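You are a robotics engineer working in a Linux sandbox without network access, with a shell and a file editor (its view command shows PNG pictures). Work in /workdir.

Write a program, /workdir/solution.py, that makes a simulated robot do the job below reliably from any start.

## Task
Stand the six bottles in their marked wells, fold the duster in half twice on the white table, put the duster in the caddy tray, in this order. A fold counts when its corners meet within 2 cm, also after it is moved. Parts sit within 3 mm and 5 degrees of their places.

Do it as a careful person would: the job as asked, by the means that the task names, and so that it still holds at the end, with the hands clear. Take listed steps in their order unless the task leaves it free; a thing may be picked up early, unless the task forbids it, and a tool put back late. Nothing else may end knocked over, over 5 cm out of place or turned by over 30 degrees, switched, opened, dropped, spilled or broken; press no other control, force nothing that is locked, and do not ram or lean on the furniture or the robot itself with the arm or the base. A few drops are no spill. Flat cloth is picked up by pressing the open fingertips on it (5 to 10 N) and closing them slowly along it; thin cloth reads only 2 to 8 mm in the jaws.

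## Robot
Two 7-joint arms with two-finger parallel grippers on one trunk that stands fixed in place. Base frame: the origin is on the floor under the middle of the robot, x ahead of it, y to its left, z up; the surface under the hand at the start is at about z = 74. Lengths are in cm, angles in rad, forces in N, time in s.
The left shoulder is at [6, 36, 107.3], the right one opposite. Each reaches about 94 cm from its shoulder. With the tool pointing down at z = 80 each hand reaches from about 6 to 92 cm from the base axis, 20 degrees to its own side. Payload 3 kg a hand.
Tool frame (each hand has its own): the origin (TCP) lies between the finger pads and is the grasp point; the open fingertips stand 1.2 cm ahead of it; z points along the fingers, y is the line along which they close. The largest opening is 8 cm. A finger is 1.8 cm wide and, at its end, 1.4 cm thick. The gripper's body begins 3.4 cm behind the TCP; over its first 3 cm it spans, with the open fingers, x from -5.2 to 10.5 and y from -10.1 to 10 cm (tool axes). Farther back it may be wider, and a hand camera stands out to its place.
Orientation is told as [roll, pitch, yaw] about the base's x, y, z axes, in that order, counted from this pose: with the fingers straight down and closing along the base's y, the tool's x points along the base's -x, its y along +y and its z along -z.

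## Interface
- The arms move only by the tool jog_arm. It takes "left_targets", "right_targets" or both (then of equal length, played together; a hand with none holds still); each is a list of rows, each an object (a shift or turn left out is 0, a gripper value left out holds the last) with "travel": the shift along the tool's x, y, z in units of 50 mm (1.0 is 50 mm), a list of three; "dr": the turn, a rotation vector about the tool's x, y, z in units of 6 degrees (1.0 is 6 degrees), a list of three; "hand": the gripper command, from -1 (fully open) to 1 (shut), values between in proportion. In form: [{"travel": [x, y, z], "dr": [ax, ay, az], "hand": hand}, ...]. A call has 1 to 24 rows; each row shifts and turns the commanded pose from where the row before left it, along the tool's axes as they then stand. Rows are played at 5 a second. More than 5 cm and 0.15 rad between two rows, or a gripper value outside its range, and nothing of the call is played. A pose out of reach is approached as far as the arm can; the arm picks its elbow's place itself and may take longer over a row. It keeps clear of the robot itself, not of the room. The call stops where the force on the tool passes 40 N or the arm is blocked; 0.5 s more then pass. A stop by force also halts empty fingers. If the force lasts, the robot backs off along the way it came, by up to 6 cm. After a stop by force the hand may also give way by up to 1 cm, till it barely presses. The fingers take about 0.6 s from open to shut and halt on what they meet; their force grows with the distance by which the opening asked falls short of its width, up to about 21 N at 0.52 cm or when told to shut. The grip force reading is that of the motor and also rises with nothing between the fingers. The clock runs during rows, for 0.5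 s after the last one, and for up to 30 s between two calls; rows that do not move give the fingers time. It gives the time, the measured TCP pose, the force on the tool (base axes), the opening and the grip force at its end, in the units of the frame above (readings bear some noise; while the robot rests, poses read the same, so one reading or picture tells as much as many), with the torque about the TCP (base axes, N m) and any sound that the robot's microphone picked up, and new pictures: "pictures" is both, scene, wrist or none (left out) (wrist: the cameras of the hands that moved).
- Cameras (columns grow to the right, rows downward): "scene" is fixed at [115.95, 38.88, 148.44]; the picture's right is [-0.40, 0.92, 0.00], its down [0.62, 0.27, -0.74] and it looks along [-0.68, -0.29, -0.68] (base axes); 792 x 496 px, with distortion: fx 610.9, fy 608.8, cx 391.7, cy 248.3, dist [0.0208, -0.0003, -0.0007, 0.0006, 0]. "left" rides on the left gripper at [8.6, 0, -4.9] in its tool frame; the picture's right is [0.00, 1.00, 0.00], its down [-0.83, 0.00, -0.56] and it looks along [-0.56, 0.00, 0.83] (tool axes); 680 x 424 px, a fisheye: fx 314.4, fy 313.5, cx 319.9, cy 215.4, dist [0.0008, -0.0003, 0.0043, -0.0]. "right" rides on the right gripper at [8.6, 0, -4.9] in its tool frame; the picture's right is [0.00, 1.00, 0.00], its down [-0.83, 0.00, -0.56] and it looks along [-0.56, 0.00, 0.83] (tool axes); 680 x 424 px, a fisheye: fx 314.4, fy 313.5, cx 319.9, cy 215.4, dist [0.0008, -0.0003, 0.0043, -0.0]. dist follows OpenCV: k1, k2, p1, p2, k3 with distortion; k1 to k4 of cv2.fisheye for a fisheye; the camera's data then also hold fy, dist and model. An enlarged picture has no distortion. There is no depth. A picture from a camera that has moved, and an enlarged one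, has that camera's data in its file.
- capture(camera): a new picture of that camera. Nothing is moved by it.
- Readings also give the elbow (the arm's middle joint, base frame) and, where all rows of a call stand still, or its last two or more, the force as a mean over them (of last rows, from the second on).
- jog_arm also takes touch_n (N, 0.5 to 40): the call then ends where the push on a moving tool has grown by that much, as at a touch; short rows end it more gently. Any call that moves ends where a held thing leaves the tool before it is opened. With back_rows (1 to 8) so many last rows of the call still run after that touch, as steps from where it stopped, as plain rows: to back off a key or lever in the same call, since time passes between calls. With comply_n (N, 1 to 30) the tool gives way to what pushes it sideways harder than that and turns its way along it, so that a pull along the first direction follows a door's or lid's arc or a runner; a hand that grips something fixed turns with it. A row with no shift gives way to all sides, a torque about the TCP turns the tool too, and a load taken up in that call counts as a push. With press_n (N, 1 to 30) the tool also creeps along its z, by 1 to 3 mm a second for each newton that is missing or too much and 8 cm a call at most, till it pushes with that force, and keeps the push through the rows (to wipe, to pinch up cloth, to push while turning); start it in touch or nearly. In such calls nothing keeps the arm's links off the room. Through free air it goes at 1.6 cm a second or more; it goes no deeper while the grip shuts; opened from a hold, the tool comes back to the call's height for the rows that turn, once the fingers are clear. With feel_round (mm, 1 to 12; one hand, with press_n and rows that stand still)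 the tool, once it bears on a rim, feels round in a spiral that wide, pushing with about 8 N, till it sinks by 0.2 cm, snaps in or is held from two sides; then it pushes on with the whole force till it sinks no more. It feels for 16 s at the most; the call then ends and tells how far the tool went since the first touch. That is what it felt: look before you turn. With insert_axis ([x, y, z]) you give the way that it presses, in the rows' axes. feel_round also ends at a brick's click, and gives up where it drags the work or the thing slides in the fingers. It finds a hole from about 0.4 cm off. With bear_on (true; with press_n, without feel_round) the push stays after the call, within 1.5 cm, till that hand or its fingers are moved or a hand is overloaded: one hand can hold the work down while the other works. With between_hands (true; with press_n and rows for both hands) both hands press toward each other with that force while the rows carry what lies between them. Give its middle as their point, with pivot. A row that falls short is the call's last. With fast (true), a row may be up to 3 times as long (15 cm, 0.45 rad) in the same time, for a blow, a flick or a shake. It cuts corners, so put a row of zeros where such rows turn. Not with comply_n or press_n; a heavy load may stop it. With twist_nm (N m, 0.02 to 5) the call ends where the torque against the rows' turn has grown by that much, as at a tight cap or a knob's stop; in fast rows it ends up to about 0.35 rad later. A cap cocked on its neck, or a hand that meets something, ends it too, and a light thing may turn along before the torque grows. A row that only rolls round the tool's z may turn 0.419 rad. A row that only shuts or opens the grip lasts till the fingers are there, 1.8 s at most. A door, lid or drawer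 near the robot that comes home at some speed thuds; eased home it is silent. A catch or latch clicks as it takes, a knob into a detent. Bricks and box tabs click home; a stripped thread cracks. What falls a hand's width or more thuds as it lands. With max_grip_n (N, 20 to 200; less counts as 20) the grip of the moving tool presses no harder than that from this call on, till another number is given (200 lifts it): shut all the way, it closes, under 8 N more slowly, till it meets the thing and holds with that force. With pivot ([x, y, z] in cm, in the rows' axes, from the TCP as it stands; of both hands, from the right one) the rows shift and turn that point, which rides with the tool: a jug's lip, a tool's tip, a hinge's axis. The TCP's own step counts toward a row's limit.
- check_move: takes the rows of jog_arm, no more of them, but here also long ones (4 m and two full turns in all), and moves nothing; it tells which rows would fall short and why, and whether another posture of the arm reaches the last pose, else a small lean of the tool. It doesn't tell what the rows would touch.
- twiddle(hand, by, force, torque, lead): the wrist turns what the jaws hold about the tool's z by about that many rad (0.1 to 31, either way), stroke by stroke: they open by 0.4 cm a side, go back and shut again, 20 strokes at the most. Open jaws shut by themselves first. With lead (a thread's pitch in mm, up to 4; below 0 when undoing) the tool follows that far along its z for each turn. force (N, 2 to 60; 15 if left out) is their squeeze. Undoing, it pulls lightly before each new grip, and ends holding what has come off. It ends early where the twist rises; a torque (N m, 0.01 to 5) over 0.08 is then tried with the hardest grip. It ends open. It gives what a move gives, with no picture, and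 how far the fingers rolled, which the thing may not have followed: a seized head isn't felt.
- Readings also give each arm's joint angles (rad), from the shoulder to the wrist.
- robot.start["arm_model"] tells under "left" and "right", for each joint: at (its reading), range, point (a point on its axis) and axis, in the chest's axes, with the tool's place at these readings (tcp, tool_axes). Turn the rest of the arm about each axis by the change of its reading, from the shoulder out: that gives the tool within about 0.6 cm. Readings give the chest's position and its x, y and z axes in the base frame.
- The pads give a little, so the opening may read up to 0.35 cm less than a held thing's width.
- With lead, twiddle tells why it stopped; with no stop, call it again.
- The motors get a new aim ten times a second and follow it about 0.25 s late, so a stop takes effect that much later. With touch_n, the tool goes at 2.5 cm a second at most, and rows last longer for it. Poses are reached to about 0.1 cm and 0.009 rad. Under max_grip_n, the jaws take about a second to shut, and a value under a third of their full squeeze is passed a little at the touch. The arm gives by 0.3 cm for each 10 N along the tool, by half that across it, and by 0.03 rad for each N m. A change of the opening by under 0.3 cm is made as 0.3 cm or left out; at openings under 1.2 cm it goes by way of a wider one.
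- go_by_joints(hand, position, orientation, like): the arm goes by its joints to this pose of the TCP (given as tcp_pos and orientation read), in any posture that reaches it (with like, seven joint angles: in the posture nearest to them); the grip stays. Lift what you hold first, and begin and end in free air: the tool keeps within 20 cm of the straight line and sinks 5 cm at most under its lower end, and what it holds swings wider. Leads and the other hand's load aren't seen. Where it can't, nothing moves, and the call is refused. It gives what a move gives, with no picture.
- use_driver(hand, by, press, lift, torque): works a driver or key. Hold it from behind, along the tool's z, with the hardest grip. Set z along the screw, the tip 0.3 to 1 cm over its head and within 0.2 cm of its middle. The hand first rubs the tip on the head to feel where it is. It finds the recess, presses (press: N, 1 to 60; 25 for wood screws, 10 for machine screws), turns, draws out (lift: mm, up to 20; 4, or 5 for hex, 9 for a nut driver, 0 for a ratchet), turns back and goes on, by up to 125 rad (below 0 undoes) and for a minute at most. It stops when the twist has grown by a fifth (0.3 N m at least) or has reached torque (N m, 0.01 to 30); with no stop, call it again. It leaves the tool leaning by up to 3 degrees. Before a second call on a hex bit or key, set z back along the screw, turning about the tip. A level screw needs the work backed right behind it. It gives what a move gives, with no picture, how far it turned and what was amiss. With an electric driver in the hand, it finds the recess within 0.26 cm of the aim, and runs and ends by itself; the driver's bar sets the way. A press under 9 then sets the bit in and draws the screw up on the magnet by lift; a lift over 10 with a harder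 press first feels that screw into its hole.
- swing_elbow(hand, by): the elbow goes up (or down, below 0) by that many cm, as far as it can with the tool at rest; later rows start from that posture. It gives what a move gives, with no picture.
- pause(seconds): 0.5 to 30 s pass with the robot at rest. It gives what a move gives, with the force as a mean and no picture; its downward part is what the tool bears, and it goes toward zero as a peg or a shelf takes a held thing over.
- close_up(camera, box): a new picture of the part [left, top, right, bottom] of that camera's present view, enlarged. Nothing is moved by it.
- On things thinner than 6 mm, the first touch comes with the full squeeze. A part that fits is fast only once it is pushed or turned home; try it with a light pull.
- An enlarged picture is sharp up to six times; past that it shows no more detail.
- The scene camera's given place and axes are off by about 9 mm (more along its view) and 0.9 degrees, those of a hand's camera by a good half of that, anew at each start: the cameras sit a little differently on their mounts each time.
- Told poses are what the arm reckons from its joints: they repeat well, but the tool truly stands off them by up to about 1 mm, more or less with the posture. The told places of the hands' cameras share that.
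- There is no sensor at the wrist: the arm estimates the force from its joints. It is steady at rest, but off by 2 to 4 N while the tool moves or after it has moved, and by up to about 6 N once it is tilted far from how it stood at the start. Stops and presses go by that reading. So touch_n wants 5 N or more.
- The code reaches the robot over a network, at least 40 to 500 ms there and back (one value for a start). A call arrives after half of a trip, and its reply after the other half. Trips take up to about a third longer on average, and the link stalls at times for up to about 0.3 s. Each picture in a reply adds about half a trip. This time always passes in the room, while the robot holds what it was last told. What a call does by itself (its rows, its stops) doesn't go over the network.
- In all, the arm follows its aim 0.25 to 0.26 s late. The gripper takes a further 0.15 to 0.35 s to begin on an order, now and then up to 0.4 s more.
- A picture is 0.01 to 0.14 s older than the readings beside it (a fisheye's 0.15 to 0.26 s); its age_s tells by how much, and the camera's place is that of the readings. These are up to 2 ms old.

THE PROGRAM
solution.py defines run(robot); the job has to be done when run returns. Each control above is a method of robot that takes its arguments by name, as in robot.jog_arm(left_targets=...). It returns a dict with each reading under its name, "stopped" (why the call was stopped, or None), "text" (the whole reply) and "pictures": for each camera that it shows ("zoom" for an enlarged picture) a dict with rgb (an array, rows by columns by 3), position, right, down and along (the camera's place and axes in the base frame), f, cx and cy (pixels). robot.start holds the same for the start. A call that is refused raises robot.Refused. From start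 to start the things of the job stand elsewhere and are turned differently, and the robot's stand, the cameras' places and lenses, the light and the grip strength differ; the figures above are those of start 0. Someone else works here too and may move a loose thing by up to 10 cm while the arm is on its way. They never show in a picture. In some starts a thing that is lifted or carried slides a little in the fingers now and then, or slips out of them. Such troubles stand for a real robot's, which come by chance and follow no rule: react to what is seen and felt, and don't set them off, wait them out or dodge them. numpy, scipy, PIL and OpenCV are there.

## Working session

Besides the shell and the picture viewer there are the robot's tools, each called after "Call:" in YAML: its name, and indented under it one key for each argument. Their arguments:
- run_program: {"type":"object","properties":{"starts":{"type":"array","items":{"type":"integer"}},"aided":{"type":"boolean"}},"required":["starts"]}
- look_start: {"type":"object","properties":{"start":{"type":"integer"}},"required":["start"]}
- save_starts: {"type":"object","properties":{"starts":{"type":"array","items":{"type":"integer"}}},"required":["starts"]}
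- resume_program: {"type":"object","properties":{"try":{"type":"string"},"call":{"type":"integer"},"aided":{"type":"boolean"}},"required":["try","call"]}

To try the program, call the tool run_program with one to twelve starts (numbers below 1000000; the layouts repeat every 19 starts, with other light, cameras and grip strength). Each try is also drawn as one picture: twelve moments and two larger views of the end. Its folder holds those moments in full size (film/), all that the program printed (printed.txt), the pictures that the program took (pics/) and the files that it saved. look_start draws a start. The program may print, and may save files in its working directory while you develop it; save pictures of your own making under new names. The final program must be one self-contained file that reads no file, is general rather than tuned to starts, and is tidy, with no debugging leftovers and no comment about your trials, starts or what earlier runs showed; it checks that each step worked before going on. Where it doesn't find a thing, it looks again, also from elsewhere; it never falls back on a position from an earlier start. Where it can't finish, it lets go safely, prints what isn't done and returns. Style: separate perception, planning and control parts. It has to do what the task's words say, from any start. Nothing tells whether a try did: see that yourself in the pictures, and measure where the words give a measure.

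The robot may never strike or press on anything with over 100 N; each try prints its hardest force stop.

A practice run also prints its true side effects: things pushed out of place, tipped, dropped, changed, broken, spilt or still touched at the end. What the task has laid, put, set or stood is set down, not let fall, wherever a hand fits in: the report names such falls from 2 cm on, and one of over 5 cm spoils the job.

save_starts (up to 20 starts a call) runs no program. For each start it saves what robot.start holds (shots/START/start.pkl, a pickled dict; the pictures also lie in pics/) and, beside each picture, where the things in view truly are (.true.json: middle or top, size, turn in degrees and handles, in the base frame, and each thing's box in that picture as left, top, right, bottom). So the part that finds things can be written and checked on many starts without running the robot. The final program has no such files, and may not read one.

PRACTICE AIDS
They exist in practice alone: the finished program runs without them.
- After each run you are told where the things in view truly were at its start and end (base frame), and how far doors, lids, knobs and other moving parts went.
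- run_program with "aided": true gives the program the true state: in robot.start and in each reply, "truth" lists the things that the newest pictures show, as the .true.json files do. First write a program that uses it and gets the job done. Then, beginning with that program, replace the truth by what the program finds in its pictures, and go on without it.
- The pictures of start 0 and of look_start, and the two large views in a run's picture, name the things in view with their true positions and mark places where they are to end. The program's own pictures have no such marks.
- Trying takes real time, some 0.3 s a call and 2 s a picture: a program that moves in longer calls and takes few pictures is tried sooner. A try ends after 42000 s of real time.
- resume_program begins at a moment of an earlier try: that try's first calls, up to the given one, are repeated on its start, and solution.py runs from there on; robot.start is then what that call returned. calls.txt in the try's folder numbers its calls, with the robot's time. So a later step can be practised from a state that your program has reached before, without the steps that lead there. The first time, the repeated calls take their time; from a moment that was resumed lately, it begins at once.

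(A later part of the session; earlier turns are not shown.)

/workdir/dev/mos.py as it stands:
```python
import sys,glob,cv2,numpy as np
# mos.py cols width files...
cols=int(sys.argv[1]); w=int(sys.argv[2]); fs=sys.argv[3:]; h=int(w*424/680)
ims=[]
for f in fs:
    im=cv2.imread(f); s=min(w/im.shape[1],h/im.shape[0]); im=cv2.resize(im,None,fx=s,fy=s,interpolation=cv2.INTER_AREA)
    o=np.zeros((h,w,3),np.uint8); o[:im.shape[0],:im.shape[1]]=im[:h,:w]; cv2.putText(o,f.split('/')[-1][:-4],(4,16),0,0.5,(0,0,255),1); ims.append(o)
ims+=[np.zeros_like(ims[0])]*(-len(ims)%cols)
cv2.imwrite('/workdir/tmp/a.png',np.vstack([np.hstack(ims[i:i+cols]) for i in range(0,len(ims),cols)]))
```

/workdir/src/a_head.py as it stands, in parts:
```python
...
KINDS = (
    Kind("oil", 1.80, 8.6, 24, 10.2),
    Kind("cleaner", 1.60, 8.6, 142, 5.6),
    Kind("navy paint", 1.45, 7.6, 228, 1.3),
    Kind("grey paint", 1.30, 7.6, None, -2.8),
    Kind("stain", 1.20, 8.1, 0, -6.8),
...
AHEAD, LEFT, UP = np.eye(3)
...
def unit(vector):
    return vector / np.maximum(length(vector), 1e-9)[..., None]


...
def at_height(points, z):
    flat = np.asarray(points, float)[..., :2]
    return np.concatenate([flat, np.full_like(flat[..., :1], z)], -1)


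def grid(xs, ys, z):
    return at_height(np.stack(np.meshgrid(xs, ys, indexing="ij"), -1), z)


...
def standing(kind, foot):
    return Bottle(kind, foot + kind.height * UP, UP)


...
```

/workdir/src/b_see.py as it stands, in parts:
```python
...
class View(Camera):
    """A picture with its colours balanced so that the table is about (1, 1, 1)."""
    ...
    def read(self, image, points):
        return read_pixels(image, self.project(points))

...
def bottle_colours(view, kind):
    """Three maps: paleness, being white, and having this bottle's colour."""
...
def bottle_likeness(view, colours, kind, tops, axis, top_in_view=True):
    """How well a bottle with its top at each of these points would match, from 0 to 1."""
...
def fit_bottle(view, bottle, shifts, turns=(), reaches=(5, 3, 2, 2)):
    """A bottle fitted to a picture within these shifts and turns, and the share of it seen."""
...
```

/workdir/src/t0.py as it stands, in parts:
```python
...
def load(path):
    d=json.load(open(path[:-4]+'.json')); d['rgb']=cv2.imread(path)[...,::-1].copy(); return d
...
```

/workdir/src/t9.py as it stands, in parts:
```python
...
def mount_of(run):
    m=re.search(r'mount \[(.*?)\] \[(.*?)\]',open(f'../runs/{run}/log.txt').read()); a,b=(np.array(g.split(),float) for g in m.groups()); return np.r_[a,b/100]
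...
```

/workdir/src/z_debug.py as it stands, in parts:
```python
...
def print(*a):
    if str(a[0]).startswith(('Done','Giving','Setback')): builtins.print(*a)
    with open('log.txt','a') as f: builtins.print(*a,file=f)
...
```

Call:
run_program:
  starts: [22,24,26,30,31,35]
  aided: true

```text
start 22: the program ran to its end; ended at 596 s after 288 calls; force stops 0; side effects: none; picture: runs/039_start22/film.png
truly, at the start (base frame, cm): wood oil bottle middle [54.0, 25.2, 78.3], turned -176.0 degrees; door cleaner bottle middle [70.3, 25.5, 78.3], turned -132.0 degrees; navy paint bottle middle [38.7, 28.0, 77.8], turned -74.0 degrees; grey paint bottle middle [88.1, 19.4, 77.8], turned 60.0 degrees; cherry stain bottle middle [62.3, 28.3, 78.0], turned 10.0 degrees; wood glue bottle middle [45.5, 25.8, 78.3], turned -170.0 degrees; duster middle [71.7, 4.5, 74.1], its own corners [[84.8, 20.6, 74.1], [55.6, 17.6, 74.2], [58.4, -11.9, 74.1], [88.0, -8.8, 74.2]], 100% lying open; white table top [84.0, -1.0, 74.0], turned -180.0 degrees; caddy tray top [39.5, 5.8, 74.6], turned -180.0 degrees; care caddy middle [39.5, 8.3, 75.5], turned -180.0 degrees; leaflet middle [61.6, -25.3, 87.3], turned -179.0 degrees
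truly, at the end (base frame, cm): wood oil bottle middle [49.6, 18.8, 78.9], turned -79.0 degrees; door cleaner bottle middle [45.0, 18.8, 78.9], turned -132.0 degrees; navy paint bottle middle [40.8, 18.8, 78.4], turned 41.0 degrees; grey paint bottle middle [36.7, 18.8, 78.4], turned 59.0 degrees; cherry stain bottle middle [32.6, 18.8, 78.6], turned 11.0 degrees; wood glue bottle middle [28.7, 18.9, 78.9], turned 175.0 degrees; duster middle [71.7, 4.5, 74.1], its own corners [[84.8, 20.6, 74.1], [55.6, 17.6, 74.2], [58.4, -11.9, 74.1], [88.0, -8.8, 74.2]], 100% lying open; white table top [84.0, -1.0, 74.0], turned -180.0 degrees; caddy tray top [39.5, 5.9, 74.6], turned 180.0 degrees; care caddy middle [39.5, 8.3, 75.5], turned 180.0 degrees; leaflet middle [61.6, -25.3, 87.3], turned -179.0 degrees
truly, parts that move: brown mailer right inner wall turns from 90 (shut) to 0 (open) degrees: 0 at the start, 0 to 0 on the way, 0 at the end; brown mailer right wall top turns from 90 (shut) to 0 (open) degrees: 0 at the start, 0 to 0 on the way, 0 at the end; brown mailer right front ear turns from 90 (shut) to 0 (open) degrees: -0 at the start, -0 to -0 on the way, -0 at the end; brown mailer right outer wall turns from 90 (shut) to 0 (open) degrees: -0 at the start, -0 to -0 on the way, -0 at the end; brown mailer right back ear turns from 90 (shut) to 0 (open) degrees: 0 at the start, 0 to 0 on the way, 0 at the end; brown mailer right lid wing turns from 90 (shut) to 0 (open) degrees: 0 at the start, 0 to 0 on the way, 0 at the end
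Setback: dropped 1
Setback: dropped 2
Setback: the fingers missed the oil bottle
Done

start 24: the program ran to its end; ended at 414 s after 183 calls; force stops 0; side effects: none; picture: runs/039_start24/film.png
truly, at the start (base frame, cm): wood oil bottle middle [63.3, 29.2, 78.3], turned 92.0 degrees; door cleaner bottle middle [70.6, 32.9, 78.3], turned 158.0 degrees; navy paint bottle middle [42.2, 33.4, 77.8], turned 171.0 degrees; grey paint bottle middle [88.7, 34.3, 77.8], turned -22.0 degrees; cherry stain bottle middle [33.6, 34.9, 78.0], turned -100.0 degrees; wood glue bottle middle [48.9, 30.4, 78.3], turned 173.0 degrees; duster middle [74.5, 8.6, 74.1], its own corners [[89.1, 23.3, 74.1], [59.8, 23.3, 74.2], [59.6, -6.4, 74.1], [89.4, -6.3, 74.2]], 100% lying open; white table top [84.0, 4.0, 74.0], turned -180.0 degrees; caddy tray top [39.5, 10.8, 74.6], turned -180.0 degrees; leaflet middle [51.2, -18.7, 87.3], turned 179.0 degrees; care caddy middle [39.5, 13.3, 75.5], turned -180.0 degrees
truly, at the end (base frame, cm): wood oil bottle middle [63.3, 29.2, 78.3], turned 92.0 degrees; door cleaner bottle middle [70.6, 32.9, 78.3], turned 158.0 degrees; navy paint bottle middle [42.2, 33.4, 77.8], turned 171.0 degrees; grey paint bottle middle [88.7, 34.3, 77.8], turned -22.0 degrees; cherry stain bottle middle [33.6, 34.9, 78.0], turned -100.0 degrees; wood glue bottle middle [48.9, 30.4, 78.3], turned 173.0 degrees; duster middle [74.5, 8.6, 74.1], its own corners [[89.1, 23.3, 74.1], [59.8, 23.3, 74.2], [59.6, -6.4, 74.1], [89.4, -6.3, 74.2]], 100% lying open; white table top [84.0, 4.0, 74.0], turned -180.0 degrees; caddy tray top [39.5, 10.8, 74.6], turned -180.0 degrees; leaflet middle [51.2, -18.7, 87.3], turned 179.0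 degrees; care caddy middle [39.5, 13.3, 75.5], turned -180.0 degrees
truly, parts that move: brown mailer right inner wall turns from 90 (shut) to 0 (open) degrees: 0 at the start, 0 to 0 on the way, 0 at the end; brown mailer right wall top turns from 90 (shut) to 0 (open) degrees: 0 at the start, 0 to 0 on the way, 0 at the end; brown mailer right front ear turns from 90 (shut) to 0 (open) degrees: -0 at the start, -0 to -0 on the way, -0 at the end; brown mailer right outer wall turns from 90 (shut) to 0 (open) degrees: -0 at the start, -0 to -0 on the way, -0 at the end
Setback: the navy paint bottle is no longer where it was
Setback: the navy paint bottle is no longer where it was
Setback: the navy paint bottle is no longer where it was
Setback: the navy paint bottle is no longer where it was
Giving up the navy paint bottle is no longer where it was

start 26: the program ran to its end; ended at 485 s after 232 calls; force stops 0; side effects: none; picture: runs/039_start26/film.png
truly, at the start (base frame, cm): wood oil bottle middle [57.2, 13.3, 78.3], turned -175.0 degrees; door cleaner bottle middle [69.8, 17.0, 78.3], turned -132.0 degrees; navy paint bottle middle [42.8, 16.6, 77.8], turned -74.0 degrees; grey paint bottle middle [58.4, 18.6, 77.8], turned 62.0 degrees; cherry stain bottle middle [63.4, 16.7, 78.0], turned -177.0 degrees; wood glue bottle middle [48.2, 19.1, 78.3], turned -170.0 degrees; duster middle [73.3, -5.1, 74.1], its own corners [[83.8, 12.8, 74.1], [55.4, 5.4, 74.2], [62.7, -23.3, 74.1], [91.5, -15.8, 74.2]], 100% lying open; white table top [84.0, -11.0, 74.0], turned -180.0 degrees; caddy tray top [39.5, -4.1, 74.6], turned -180.0 degrees; leaflet middle [49.3, -31.9, 87.3], turned 172.0 degrees; care caddy middle [39.5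, -1.7, 75.5], turned -180.0 degrees
truly, at the end (base frame, cm): wood oil bottle middle [49.6, 8.8, 78.9], turned 155.0 degrees; door cleaner bottle middle [45.0, 8.8, 78.9], turned -11.0 degrees; navy paint bottle middle [40.8, 8.8, 78.4], turned 37.0 degrees; grey paint bottle middle [36.7, 8.8, 78.4], turned 61.0 degrees; cherry stain bottle middle [32.6, 8.8, 78.6], turned -177.0 degrees; wood glue bottle middle [28.7, 8.8, 78.9], turned -169.0 degrees; duster middle [73.3, -5.1, 74.1], its own corners [[83.8, 12.8, 74.1], [55.4, 5.4, 74.2], [62.7, -23.3, 74.1], [91.5, -15.8, 74.2]], 100% lying open; white table top [84.0, -11.0, 74.0], turned -180.0 degrees; caddy tray top [39.5, -4.1, 74.6], turned -180.0 degrees; care caddy middle [39.5, -1.7, 75.5], turned -180.0 degrees; leaflet middle [49.3, -31.9, 87.3], turned 172.0 degrees
truly, parts that move: brown mailer right inner wall turns from 90 (shut) to 0 (open) degrees: 0 at the start, 0 to 0 on the way, 0 at the end; brown mailer right wall top turns from 90 (shut) to 0 (open) degrees: 0 at the start, 0 to 0 on the way, 0 at the end; brown mailer right front ear turns from 90 (shut) to 0 (open) degrees: -0 at the start, -0 to -0 on the way, -0 at the end; brown mailer right outer wall turns from 90 (shut) to 0 (open) degrees: -0 at the start, -0 to -0 on the way, -0 at the end; brown mailer right back ear turns from 90 (shut) to 0 (open) degrees: 0 at the start, 0 to 0 on the way, 0 at the end
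Setback: dropped 1
Setback: dropped 2
Done

start 30: the program ran to its end; ended at 894 s after 337 calls; force stops 1, the hardest at 40 N; side effects: care caddy is still touched; picture: runs/039_start30/film.png
truly, at the start (base frame, cm): wood oil bottle middle [56.6, 15.1, 78.3], turned -170.0 degrees; door cleaner bottle middle [75.6, 9.4, 78.3], turned 102.0 degrees; navy paint bottle middle [40.8, 13.0, 77.8], turned 106.0 degrees; grey paint bottle middle [88.4, 8.9, 77.8], turned 64.0 degrees; cherry stain bottle middle [61.9, 11.5, 78.0], turned -32.0 degrees; wood glue bottle middle [49.0, 10.0, 78.3], turned 178.0 degrees; duster middle [73.0, -10.3, 74.1], its own corners [[89.1, 2.8, 74.1], [60.0, 5.9, 74.2], [56.6, -23.6, 74.1], [86.2, -26.7, 74.2]], 100% lying open; white table top [84.0, -16.0, 74.0], turned -180.0 degrees; caddy tray top [39.5, -9.1, 74.6], turned -180.0 degrees; leaflet middle [55.9, -39.7, 87.3], turned -179.0 degrees; care caddy middle [39.5, -6.7, 75.5], turned -180.0 degrees; paint sample block middle [95.7, -14.5, 74.9], turned -87.0 degrees
truly, at the end (base frame, cm): wood oil bottle middle [45.9, 13.4, 78.9], turned 33.0 degrees; door cleaner bottle middle [42.7, 16.6, 78.9], turned 53.0 degrees; navy paint bottle middle [39.6, 19.6, 78.4], turned 59.0 degrees; grey paint bottle middle [36.7, 22.5, 78.4], turned 18.0 degrees; cherry stain bottle middle [33.9, 25.5, 78.6], turned -75.0 degrees; wood glue bottle middle [29.9, 0.8, 75.7], turned -114.0 degrees; duster middle [73.0, -10.3, 74.1], its own corners [[89.1, 2.8, 74.1], [60.0, 5.9, 74.2], [56.6, -23.6, 74.1], [86.2, -26.7, 74.2]], 100% lying open; white table top [84.0, -16.0, 74.0], turned -180.0 degrees; caddy tray top [29.5, 11.5, 74.6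], turned 135.0 degrees; leaflet middle [55.9, -39.7, 87.3], turned -179.0 degrees; care caddy middle [31.2, 13.2, 75.5], turned 135.0 degrees
truly, parts that move: brown mailer right inner wall turns from 90 (shut) to 0 (open) degrees: 0 at the start, 0 to 0 on the way, 0 at the end; brown mailer right wall top turns from 90 (shut) to 0 (open) degrees: 0 at the start, 0 to 0 on the way, 0 at the end; brown mailer right front ear turns from 90 (shut) to 0 (open) degrees: -0 at the start, -0 to -0 on the way, -0 at the end; brown mailer right outer wall turns from 90 (shut) to 0 (open) degrees: -0 at the start, -0 to -0 on the way, -0 at the end; brown mailer right back ear turns from 90 (shut) to 0 (open) degrees: 0 at the start, 0 to 0 on the way, 0 at the end; brown mailer front wall turns from 90 (shut) to 0 (open) degrees: 0 at the start, 0 to 0 on the way, 0 at the end
Setback: dropped 1
Setback: dropped 2
Setback: the hand met something on its way to a bottle
Setback: the hand met something on its way to a bottle
Setback: the hand met something on its way to a bottle
Setback: the hand met something on its way to a bottle
Giving up the hand met something on its way to a bottle

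start 31: the program ran to its end; ended at 393 s after 186 calls; force stops 0; side effects: care soap on the floor; picture: runs/039_start31/film.png
truly, at the start (base frame, cm): wood oil bottle middle [69.5, 11.6, 78.3], turned -85.0 degrees; door cleaner bottle middle [40.8, 10.9, 78.3], turned -34.0 degrees; navy paint bottle middle [26.0, 13.3, 77.8], turned -81.0 degrees; grey paint bottle middle [78.2, 13.0, 77.8], turned 18.0 degrees; cherry stain bottle middle [55.5, 12.3, 78.0], turned 68.0 degrees; wood glue bottle middle [50.5, 14.0, 78.3], turned -167.0 degrees; duster middle [74.6, -8.9, 74.1], its own corners [[88.7, 6.3, 74.1], [59.4, 5.3, 74.2], [60.2, -24.4, 74.1], [90.0, -23.3, 74.2]], 100% lying open; white table top [84.0, -16.0, 74.0], turned -180.0 degrees; caddy tray top [39.5, -9.2, 74.6], turned -180.0 degrees; leaflet middle [46.5, -38.5, 87.3], turned -177.0 degrees; care caddy middle [39.5, -6.7, 75.5], turned -180.0 degrees
truly, at the end (base frame, cm): wood oil bottle middle [49.7, 3.7, 78.9], turned -84.0 degrees; door cleaner bottle middle [46.4, 44.7, 1.6], turned 137.0 degrees; navy paint bottle middle [40.8, 3.9, 78.4], turned -78.0 degrees; grey paint bottle middle [36.7, 3.9, 78.4], turned 18.0 degrees; cherry stain bottle middle [32.7, 3.7, 78.6], turned 68.0 degrees; wood glue bottle middle [28.7, 3.8, 78.9], turned -168.0 degrees; duster middle [74.6, -8.9, 74.1], its own corners [[88.7, 6.3, 74.1], [59.4, 5.3, 74.2], [60.2, -24.4, 74.1], [90.0, -23.3, 74.2]], 100% lying open; white table top [84.0, -16.0, 74.0], turned -180.0 degrees; caddy tray top [39.5, -9.2, 74.6], turned -180.0 degrees; leaflet middle [46.5, -38.5, 87.3], turned -177.0 degrees
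truly, parts that move: brown mailer right inner wall turns from 90 (shut) to 0 (open) degrees: 0 at the start, 0 to 0 on the way, 0 at the end; brown mailer right wall top turns from 90 (shut) to 0 (open) degrees: 0 at the start, 0 to 0 on the way, 0 at the end; brown mailer right front ear turns from 90 (shut) to 0 (open) degrees: -0 at the start, -0 to -0 on the way, -0 at the end; brown mailer right outer wall turns from 90 (shut) to 0 (open) degrees: -0 at the start, -0 to -0 on the way, -0 at the end; brown mailer right back ear turns from 90 (shut) to 0 (open) degrees: 0 at the start, 0 to 0 on the way, 0 at the end
Setback: dropped 1
Setback: the cleaner bottle was not found
Setback: the cleaner bottle was not found
Setback: the cleaner bottle was not found
Setback: the cleaner bottle was not found
Giving up the cleaner bottle was not found

start 35: the program ran to its end; ended at 622 s after 281 calls; force stops 0; side effects: none; picture: runs/039_start35/film.png
truly, at the start (base frame, cm): wood oil bottle middle [71.4, 15.7, 78.3], turned 26.0 degrees; door cleaner bottle middle [88.6, 4.6, 78.3], turned -74.0 degrees; navy paint bottle middle [29.8, 15.8, 77.8], turned -5.0 degrees; grey paint bottle middle [83.3, 19.5, 77.8], turned -73.0 degrees; cherry stain bottle middle [65.8, 19.7, 78.0], turned 34.0 degrees; wood glue bottle middle [43.6, 15.7, 78.3], turned -173.0 degrees; duster middle [72.0, -5.6, 74.1], its own corners [[87.6, 7.7, 74.9], [58.8, 10.4, 74.2], [55.8, -19.1, 74.1], [85.4, -21.8, 74.2]], 100% lying open; white table top [84.0, -11.0, 74.0], turned -180.0 degrees; caddy tray top [39.5, -4.1, 74.6], turned -180.0 degrees; leaflet middle [47.9, -31.9, 87.3], turned -178.0 degrees; care caddy middle [39.5, -1.7, 75.5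], turned -180.0 degrees
truly, at the end (base frame, cm): wood oil bottle middle [49.6, 8.8, 78.9], turned -169.0 degrees; door cleaner bottle middle [45.1, 8.8, 78.9], turned -78.0 degrees; navy paint bottle middle [40.8, 8.8, 78.4], turned -6.0 degrees; grey paint bottle middle [36.7, 8.8, 78.4], turned -69.0 degrees; cherry stain bottle middle [32.7, 8.9, 78.6], turned 34.0 degrees; wood glue bottle middle [28.8, 8.8, 78.9], turned 169.0 degrees; duster middle [72.0, -5.6, 74.1], its own corners [[88.0, 7.6, 74.1], [58.8, 10.4, 74.2], [55.7, -19.1, 74.1], [85.4, -21.8, 74.2]], 100% lying open; white table top [84.0, -11.0, 74.0], turned -180.0 degrees; caddy tray top [39.5, -4.1, 74.6], turned -180.0 degrees; care caddy middle [39.5, -1.7, 75.5], turned -180.0 degrees; leaflet middle [47.9, -31.9, 87.3], turned -178.0 degrees
truly, parts that move: brown mailer right inner wall turns from 90 (shut) to 0 (open) degrees: 0 at the start, 0 to 0 on the way, 0 at the end; brown mailer right wall top turns from 90 (shut) to 0 (open) degrees: 0 at the start, 0 to 0 on the way, 0 at the end; brown mailer right front ear turns from 90 (shut) to 0 (open) degrees: -0 at the start, -0 to -0 on the way, -0 at the end; brown mailer right outer wall turns from 90 (shut) to 0 (open) degrees: -0 at the start, -0 to -0 on the way, -0 at the end; brown mailer right back ear turns from 90 (shut) to 0 (open) degrees: 0 at the start, 0 to 0 on the way, 0 at the end; brown mailer front wall turns from 90 (shut) to 0 (open) degrees: 0 at the start, 0 to 0 on the way, 0 at the end; brown mailer right lid wing turns from 90 (shut) to 0 (open) degrees: 0 at the start, 0 to 0 on the way, 0 at the end
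Setback: dropped 1
Setback: dropped 2
Done
```

```bash
cd /workdir; grep -v "^    \| held \|rest " runs/039_start24/log.txt | cut -c1-200 | head -12; echo; sed -n 4,10p runs/039_start24/log.txt; echo ==30; sed -n '/DROP/,$p' runs/039_start30/log.txt | grep -v "^    \| held \|rest \|took\|sight\|lowered True\|^Setback" | cut -c1-190 | head -50
```

```text
[24] mount [-0.39 -0.17  0.  ] [-0.73 -0.02 -0.97] [39.59 13.26 -0.   77.06] [39.5, 13.3, 75.5]
[38] survey edge 38.01404552898883 [0.19, 0.543, -0.286, 1.583, 0.175, 1.037, -1.712]
[56] examined navy paint [42.26 33.37 77.86] [0. 0. 1.] err [ 0.06 -0.03  0.06] tilt 0
[56] sight navy paint None err [ 0.06 -0.03  0.06] tilt 0
[75] examined navy paint [42.26 33.38 77.86] [0. 0. 1.] err [ 0.06 -0.02  0.06] tilt 0
[75] sight navy paint None err [ 0.06 -0.02  0.06] tilt 0
[95] SETBACK ('the navy paint bottle is no longer where it was',) [(array([38.14, 33.27, 90.48]), [0.691, -0.4, -0.702, 2.885, -0.389, 0.7, 0.363], 4.3), (array([ 48.03, -37.99, 111.94]), [0.236, -0.4
Setback: the navy paint bottle is no longer where it was
[112] survey edge 38.01404552898897 [2.361, -0.787, -2.168, 1.543, -0.684, 1.185, -1.248]
[138] examined navy paint [42.26 33.35 77.86] [0. 0. 1.] err [ 0.06 -0.05  0.06] tilt 0
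[138] sight navy paint None err [ 0.06 -0.05  0.06] tilt 0
[157] examined navy paint [42.26 33.35 77.86] [0. 0. 1.] err [ 0.06 -0.05  0.06] tilt 0

    oil [63.45 29.08 78.36] [0. 0. 1.] err [ 0.15 -0.12  0.06] tilt 0
    cleaner [70.81 32.88 78.36] [0. 0. 1.] err [ 0.21 -0.02  0.06] tilt 0
    navy paint [42.25 33.35 77.86] [0. 0. 1.] err [ 0.05 -0.05  0.06] tilt 0
    grey paint [89.04 34.28 77.86] [0. 0. 1.] err [ 0.34 -0.02  0.06] tilt 0
    stain [33.64 34.82 78.11] [0. 0. 1.] err [ 0.04 -0.08  0.11] tilt 0
    glue [49.04 30.4  78.36] [0. 0. 1.] err [0.14 0.   0.06] tilt 0
[56] examined navy paint [42.26 33.37 77.86] [0. 0. 1.] err [ 0.06 -0.03  0.06] tilt 0
==30
[119] DROP glue [35.96  4.41 76.72] [0.05 0.48 0.88] 10.5
[119] SETBACK ('dropped 1',) [(array([36.16,  7.23, 89.52]), [1.185, -0.084, -0.443, 2.728, 1.121, 0.412, -0.281], 6.01), (array([ 48.  , -37.95, 111.97]), [0.042, -0.424, -0.08, 2.379, -0.0
[157] wells 2 [39.66 -6.72 -0.   77.02]
[157] survey edge 17.981596597130014 [1.442, -0.309, -0.932, 2.749, -0.155, 0.483, -0.92]
[157] rescue glue None
[189] DROP oil [56.81 10.98 74.02] [-0.19  0.44  0.88] 10.5
[189] SETBACK ('dropped 2',) [(array([55.89, 13.64, 89.59]), [1.161, 0.298, -0.752, 2.335, 1.283, 0.546, -0.712], 6.05), (array([ 47.99, -37.94, 111.97]), [0.042, -0.424, -0.079, 2.379, -0.0
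[226] wells 2 [39.66 -6.72 -0.   77.02]
[226] survey edge 18.031596597130157 [2.658, 0.394, -2.021, 2.684, 0.869, 0.709, -1.644]
[260] rescue oil None
[260] rescue glue None
[292] rescue oil (np.float64(0.3), array([64.64, 14.39, 75.82]), -2.95, array([-0.29, -0.06, -0.96]), 5.0)
[308] examined oil [63.17 14.11 75.82] [0.98 0.21 0.  ] err [ 0.17 -0.09  0.02] tilt 90
[308] rescue oil (np.float64(0.3), array([64.63, 14.42, 75.82]), -2.93, array([-0.29, -0.06, -0.96]), 5.0)
[340]   HIT [0.13 0.06 1.59]
[349] set aside [68.   11.53 78.32] [0. 0. 1.]
[349] rescue glue None
[380] rescue glue None
[404]   HIT [ 0.1  -0.08  1.54]
[411] set aside [68.   11.53 77.82] [0. 0. 1.]
[411] rescue glue None
[442] rescue glue None
[456] examined glue [ 47.75 -16.57  75.67] [-0.93 -0.36  0.  ] err [ 0.25 -0.17 -0.03] tilt 90
[456] rescue glue None
[486] nudged True [ 47.56 -16.45  83.82] [ 0.    0.01 -1.  ] -3.54
[486] rescue glue (np.float64(2.5), array([ 46.68, -14.23,  76.12]), -2.78, array([ 0.,  0., -1.]), 3.5)
[502] examined glue [ 41.81 -14.22  75.67] [-0.99 -0.13  0.  ] err [ 0.21 -0.22 -0.03] tilt 90
[502] rescue glue (np.float64(2.5), array([ 40.32, -14.42,  76.12]), 0.13, array([ 0.,  0., -1.]), 3.5)
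[514]   HIT [-0.02 -0.    1.94]
[514] SETBACK ('the hand met something on its way to a bottle',) [(array([ 40.3 , -14.42,  78.06]), [0.799, 0.653, 0.169, 1.962, -0.202, 0.543, 1.239], 3.51), (array([ 48.  , -37.99, 111.95]
[550] wells 5 [36.21 -2.85 -0.23 77.02]
[550] survey edge 17.9815965971303 [1.115, -0.227, -0.56, 2.745, 0.112, 0.487, -1.107]
[550] rescue glue None
[574] examined glue [ 41.79 -14.16  75.67] [-0.99 -0.13  0.  ] err [ 0.19 -0.16 -0.03] tilt 90
[574] rescue glue None
[604] nudged True [ 42.95 -14.54  83.97] [-0.12  0.08 -0.99] -3.77
[604] rescue glue (np.float64(2.5), array([ 41.27, -11.65,  76.12]), 0.13, array([ 0.,  0., -1.]), 3.5)
[621] examined glue [ 36.56 -10.99  75.67] [-1.    0.09  0.  ] err [ 0.16 -0.09 -0.03] tilt 90
[621] rescue glue (np.float64(2.5), array([ 39.05, -11.21,  76.12]), -0.09, array([ 0.,  0., -1.]), 3.5)
[633]   HIT [ 0.02 -0.08  1.94]
[633] SETBACK ('the hand met something on its way to a bottle',) [(array([ 39.07, -11.29,  78.06]), [1.288, 0.607, -0.304, 2.084, 0.367, 0.497, 0.621], 3.51), (array([ 48.  , -37.98, 111.95]
[670] wells 5 [33.74  1.54 -0.45 77.02]
[670] survey edge 17.98159659713044 [2.573, 0.412, -2.04, 2.69, 0.862, 0.789, -1.955]
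[692] rescue glue None
[707] examined glue [ 36.59 -11.01  75.67] [-1.    0.08  0.  ] err [ 0.19 -0.01 -0.03] tilt 90
[707] rescue glue None
[740] nudged True [ 36.47 -10.77  83.97] [-0.   -0.01 -1.  ] -4.02
[740] rescue glue (np.float64(2.5), array([36.71, -8.37, 76.12]), -0.08, array([ 0.,  0., -1.]), 3.5)
[757] examined glue [32.43 -6.   75.67] [-0.96  0.27  0.  ] err [ 0.13 -0.1  -0.03] tilt 90
[757] rescue glue (np.float64(2.5), array([30.99, -5.6 , 76.12]), -0.27, array([ 0.,  0., -1.]), 3.5)
```

```bash
cd /workdir && for s in 22 26 35 31; do echo == $s; sed -n '/DROP/,$p' runs/039_start$s/log.txt | grep -E "DROP|examined|rescue|nudged|aside|HIT|False|cannot|stop|SETBACK \('the" | cut -c1-170 | awk '!/rescue/ || prev!~/rescue/ {print} {prev=$0}' | head -24; done
```

```text
== 22
[55] DROP navy paint [38.74 25.89 74.  ] [0.18 0.44 0.88] 10.5
[103] rescue navy paint None
[131]   cannot follow [28.35 28.02 75.77] -0.08 [ 0.43 -0.04 -0.9 ]
[131]   cannot follow [28.35 28.02 75.71] -0.38 [ 0.27 -0.11 -0.96]
[131]   cannot follow [28.35 28.02 75.77] -0.38 [ 0.4  -0.16 -0.9 ]
[131]   cannot follow [28.35 28.02 75.71] -0.68 [ 0.23 -0.19 -0.96]
[131]   cannot follow [28.35 28.02 75.79] -3.22 [ 0.68 -0.06 -0.73]
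[131]   cannot follow [28.35 28.02 75.77] -0.68 [ 0.34 -0.27 -0.9 ]
[131] rescue navy paint None
[148] DROP oil [54.01 24.93 74.  ] [-0.42  0.23  0.88] 10.5
[184] rescue oil None
[184]   cannot follow [28.4  28.08 75.77] -0.1 [ 0.43 -0.04 -0.9 ]
[184]   cannot follow [28.4  28.08 75.71] -0.4 [ 0.27 -0.11 -0.96]
[184]   cannot follow [28.4  28.08 75.77] -0.4 [ 0.4  -0.17 -0.9 ]
[184]   cannot follow [28.4  28.08 75.71] -0.7 [ 0.23 -0.19 -0.96]
[184]   cannot follow [28.4  28.08 75.79] -3.24 [ 0.68 -0.07 -0.73]
[184]   cannot follow [28.4  28.08 75.77] -0.7 [ 0.33 -0.28 -0.9 ]
[184] rescue navy paint None
[259] examined navy paint [29.34 27.91 75.45] [-1.    0.09  0.  ] err [-0.16 -0.19 -0.05] tilt 90
[259] rescue navy paint (np.float64(5.2), array([28.34, 28.  , 75.71]), -0.69, array([-0.23,  0.19, -0.96]), 6.4)
[282]   HIT [0.08 0.08 1.52]
[289] set aside [68.   24.89 75.45] [0. 1. 0.]
[289] rescue oil None
[303] examined navy paint [68.34 24.62 75.45] [-0.07  1.    0.  ] err [-0.06 -0.18 -0.05] tilt 90
== 26
[80] DROP navy paint [43.88 14.37 74.82] [-0.41  0.25  0.88] 10.5
[115] rescue navy paint (np.float64(1.2), array([40.24, 16.37, 75.64]), -0.84, array([ 0.2 , -0.22, -0.96]), 5.1)
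[138] examined navy paint [41.09 15.92 75.37] [-0.86  0.51  0.  ] err [-0.11  0.02 -0.13] tilt 90
[138] rescue navy paint (np.float64(1.2), array([40.23, 16.43, 75.64]), -0.83, array([ 0.2 , -0.22, -0.96]), 5.1)
[165]   HIT [0.02 0.02 2.07]
[177] set aside [78.   16.62 77.72] [0. 0. 1.]
[195] examined navy paint [77.89 16.83 77.72] [0. 0. 1.] err [-0.01  0.13 -0.08] tilt 0
[242] DROP cleaner [69.89 16.12 73.93] [0.05 0.48 0.88] 6.470658572509507
[277] rescue cleaner None
[327] examined cleaner [64.34 14.   75.52] [-0.69 -0.73  0.  ] err [ 0.04  0.   -0.08] tilt 90
[327] rescue cleaner (np.float64(2.6), array([66.06, 15.82, 75.72]), 0.81, array([-0.47, -0.5 , -0.73]), 4.6)
[348]   HIT [-0.03 -0.02  1.49]
[357] set aside [74.   15.12 75.52] [-0. -1. -0.]
[357] rescue cleaner (np.float64(0.3), array([74.  , 13.62, 75.64]), 1.57, array([ 0.  ,  0.3 , -0.96]), 4.6)
[370] examined cleaner [74.06 15.05 75.52] [ 0.02 -1.    0.  ] err [ 0.06  0.15 -0.08] tilt 90
[370] rescue cleaner (np.float64(0.3), array([74.09, 13.55, 75.64]), 1.59, array([-0.01,  0.3 , -0.96]), 4.6)
[393]   HIT [ 0.04 -0.06  1.59]
[401] set aside [74.   16.62 78.22] [0. 0. 1.]
== 35
[89] DROP grey paint [70.92 16.18 74.87] [-0.41  0.25  0.88] 5.688374320896863
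[124] rescue oil None
[198] examined grey paint [69.73  9.13 75.27] [-0.15 -0.99  0.  ] err [ 0.03  0.03 -0.13] tilt 88
[198] rescue grey paint (np.float64(0.3), array([69.58,  8.14, 75.69]), 1.42, array([ 0.04,  0.29, -0.96]), 4.0)
[224]   HIT [-0.07  0.01  1.46]
[232] set aside [62.   16.63 77.77] [0. 0. 1.]
[232] rescue oil (np.float64(1.5), array([78.49, 11.68, 75.77]), -0.52, array([ 0.,  0., -1.]), 5.0)
[246] examined oil [77.23 12.48 75.77] [ 0.87 -0.49  0.  ] err [ 0.03  0.08 -0.03] tilt 90
[246] rescue oil (np.float64(1.5), array([78.54, 11.74, 75.77]), -0.51, array([ 0.,  0., -1.]), 5.0)
[267]   HIT [0.01 0.01 1.49]
[274] set aside [78.   15.13 75.77] [-0. -1. -0.]
[274] rescue oil (np.float64(1.2), array([78.  , 13.63, 75.77]), 1.27, array([ 0.09,  0.28, -0.96]), 5.8)
[288] examined oil [77.92 15.13 75.77] [ 0.01 -1.    0.  ] err [ 0.02  0.03 -0.03] tilt 90
[288] rescue oil (np.float64(1.2), array([77.94, 13.63, 75.77]), 1.28, array([ 0.08,  0.28, -0.96]), 5.8)
[311]   HIT [ 0.05 -0.06  2.05]
[319] set aside [78.   16.63 78.27] [0. 0. 1.]
[388] DROP oil [77.59 16.13 73.97] [-0.22  0.43  0.88] 4.66492554984095
[423] rescue oil (np.float64(1.5), array([82.51, 19.81, 75.77]), -2.61, array([ 0.,  0., -1.]), 5.0)
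[444] examined oil [82.5  19.85 75.77] [0.86 0.51 0.  ] err [ 0.    0.05 -0.03] tilt 90
[444] rescue oil (np.float64(1.5), array([82.5 , 19.85, 75.77]), -2.6, array([ 0.,  0., -1.]), 5.0)
[469]   HIT [ 0.11 -0.03  1.54]
[477] set aside [68.   15.18 75.77] [0. 1. 0.]
[477] rescue oil (np.float64(0.3), array([68.  , 16.68, 75.77]), -1.57, array([ 0.  , -0.3 , -0.96]), 5.0)
[490] examined oil [68.19 15.26 75.77] [0. 1. 0.] err [ 0.09  0.16 -0.03] tilt 90
== 31
[140] DROP cleaner [49.67  4.53 76.7 ] [0.07 0.47 0.88] 10.5
[243] SETBACK ('the cleaner bottle was not found',) [(array([39.61, 12.32, 92.9 ]), [1.272, -0.257, -0.737, 2.754, 0.019, 0.471, -1.044], 4.0), (array([ 47.93, -37.99, 11
[292] SETBACK ('the cleaner bottle was not found',) [(array([39.39, 12.28, 92.92]), [1.522, -0.349, -1.028, 2.751, -0.253, 0.49, -0.845], 4.0), (array([ 47.93, -37.99, 11
[346] SETBACK ('the cleaner bottle was not found',) [(array([39.44, 12.35, 92.91]), [0.634, -0.199, -0.038, 2.749, 0.342, 0.492, -1.267], 4.0), (array([ 47.93, -37.99, 11
[387] SETBACK ('the cleaner bottle was not found',) [(array([39.43, 12.41, 92.93]), [0.737, -0.201, -0.152, 2.745, 0.297, 0.503, -1.23], 4.0), (array([ 47.93, -37.99, 112
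```

```bash
cd /workdir && ls runs/039_start24/pics/*left.png | sed -n 10,21p | xargs python dev/mos.py 4 420
```

```text
(no output)
```

View /workdir/tmp/a.png

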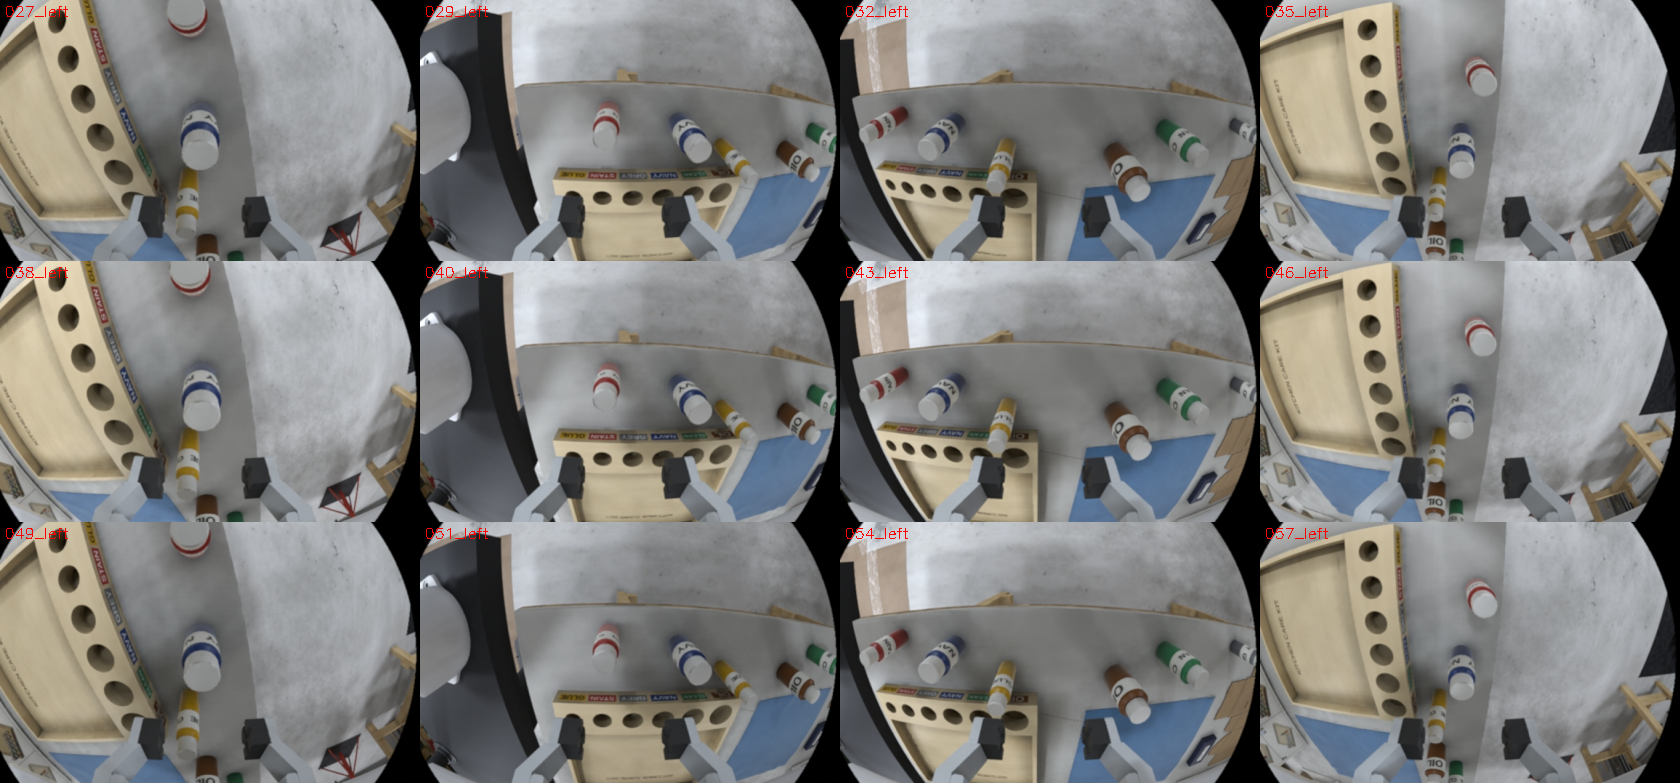

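```bash
cd /workdir/src && cat > t14.py <<'E'
from t9 import *
run='039_start24'; m=mount_of(run); k=KINDS[2]; b=standing(k,np.array([42.25,33.36,74.05]))
for n in ('027','029','032','035','049','051','054','057'):
    v=View(load(f'../runs/{run}/pics/{n}_left.png'),m); c=bottle_colours(v,k)
    tops=b.top+grid(np.arange(-.4,.41,.1),np.arange(-.4,.41,.1),0).reshape(-1,3)
    front=unit(at_height(v.place-b.top,0)); out=np.array([math.cos(a)*front+math.sin(a)*np.cross(UP,front) for a in (-.6,-.2,.2,.6)])[None]
    p=b.top-5.45*UP+k.radius*out; s=b.top-1.9*UP+1.42*out
    print(n,'L',bottle_likeness(v,c,k,tops,UP).max().round(2),bottle_likeness(v,c,k,tops,UP,False).max().round(2),'seen',round(fit_bottle(v,b,[AHEAD,LEFT])[1],2),'body hue',v.read(v.hue,p).round(),'sat',v.read(v.saturation,p),'pale',v.read(v.pale,p),'label',v.read(v.pale,p+1.05*UP),'sh sat',v.read(v.saturation,s))
E
python t14.py
```

```text
027 L 0.27 0.27 seen 0.94 body hue [[227. 230. 231. 230.]] sat [[0.16 0.19 0.16 0.09]] pale [[0.55 0.5  0.53 0.62]] label [[0.98 0.98 1.01 0.9 ]] sh sat [[0.42 0.43 0.54 0.49]]
029 L 0.81 0.81 seen 0.97 body hue [[227. 227. 228. 228.]] sat [[0.26 0.34 0.31 0.22]] pale [[0.45 0.4  0.4  0.47]] label [[1.07 1.15 1.07 1.05]] sh sat [[0.55 0.34 0.49 0.51]]
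032 L 0.85 0.85 seen 1.0 body hue [[229. 227. 226. 228.]] sat [[0.22 0.3  0.35 0.3 ]] pale [[0.39 0.3  0.32 0.42]] label [[0.85 0.86 0.97 1.12]] sh sat [[0.5  0.5  0.55 0.36]]
035 L 0.74 0.74 seen 0.98 body hue [[229. 227. 229. 229.]] sat [[0.26 0.32 0.28 0.18]] pale [[0.38 0.32 0.33 0.41]] label [[0.96 0.91 0.84 0.8 ]] sh sat [[0.37 0.5  0.52 0.42]]
049 L 0.21 0.21 seen 0.92 body hue [[229. 229. 231. 233.]] sat [[0.15 0.19 0.14 0.09]] pale [[0.56 0.51 0.53 0.61]] label [[0.99 0.99 0.97 0.9 ]] sh sat [[0.41 0.45 0.6  0.5 ]]
051 L 0.81 0.82 seen 0.95 body hue [[227. 228. 227. 227.]] sat [[0.28 0.34 0.3  0.21]] pale [[0.43 0.38 0.39 0.48]] label [[1.06 1.14 1.05 1.02]] sh sat [[0.56 0.35 0.52 0.51]]
054 L 0.86 0.86 seen 1.0 body hue [[229. 227. 226. 227.]] sat [[0.22 0.3  0.36 0.31]] pale [[0.38 0.31 0.32 0.42]] label [[0.84 0.85 0.98 1.13]] sh sat [[0.5  0.48 0.56 0.35]]
057 L 0.66 0.66 seen 0.98 body hue [[228. 227. 228. 227.]] sat [[0.24 0.28 0.26 0.17]] pale [[0.41 0.36 0.38 0.47]] label [[0.94 0.91 0.87 0.84]] sh sat [[0.38 0.5  0.5  0.43]]
```

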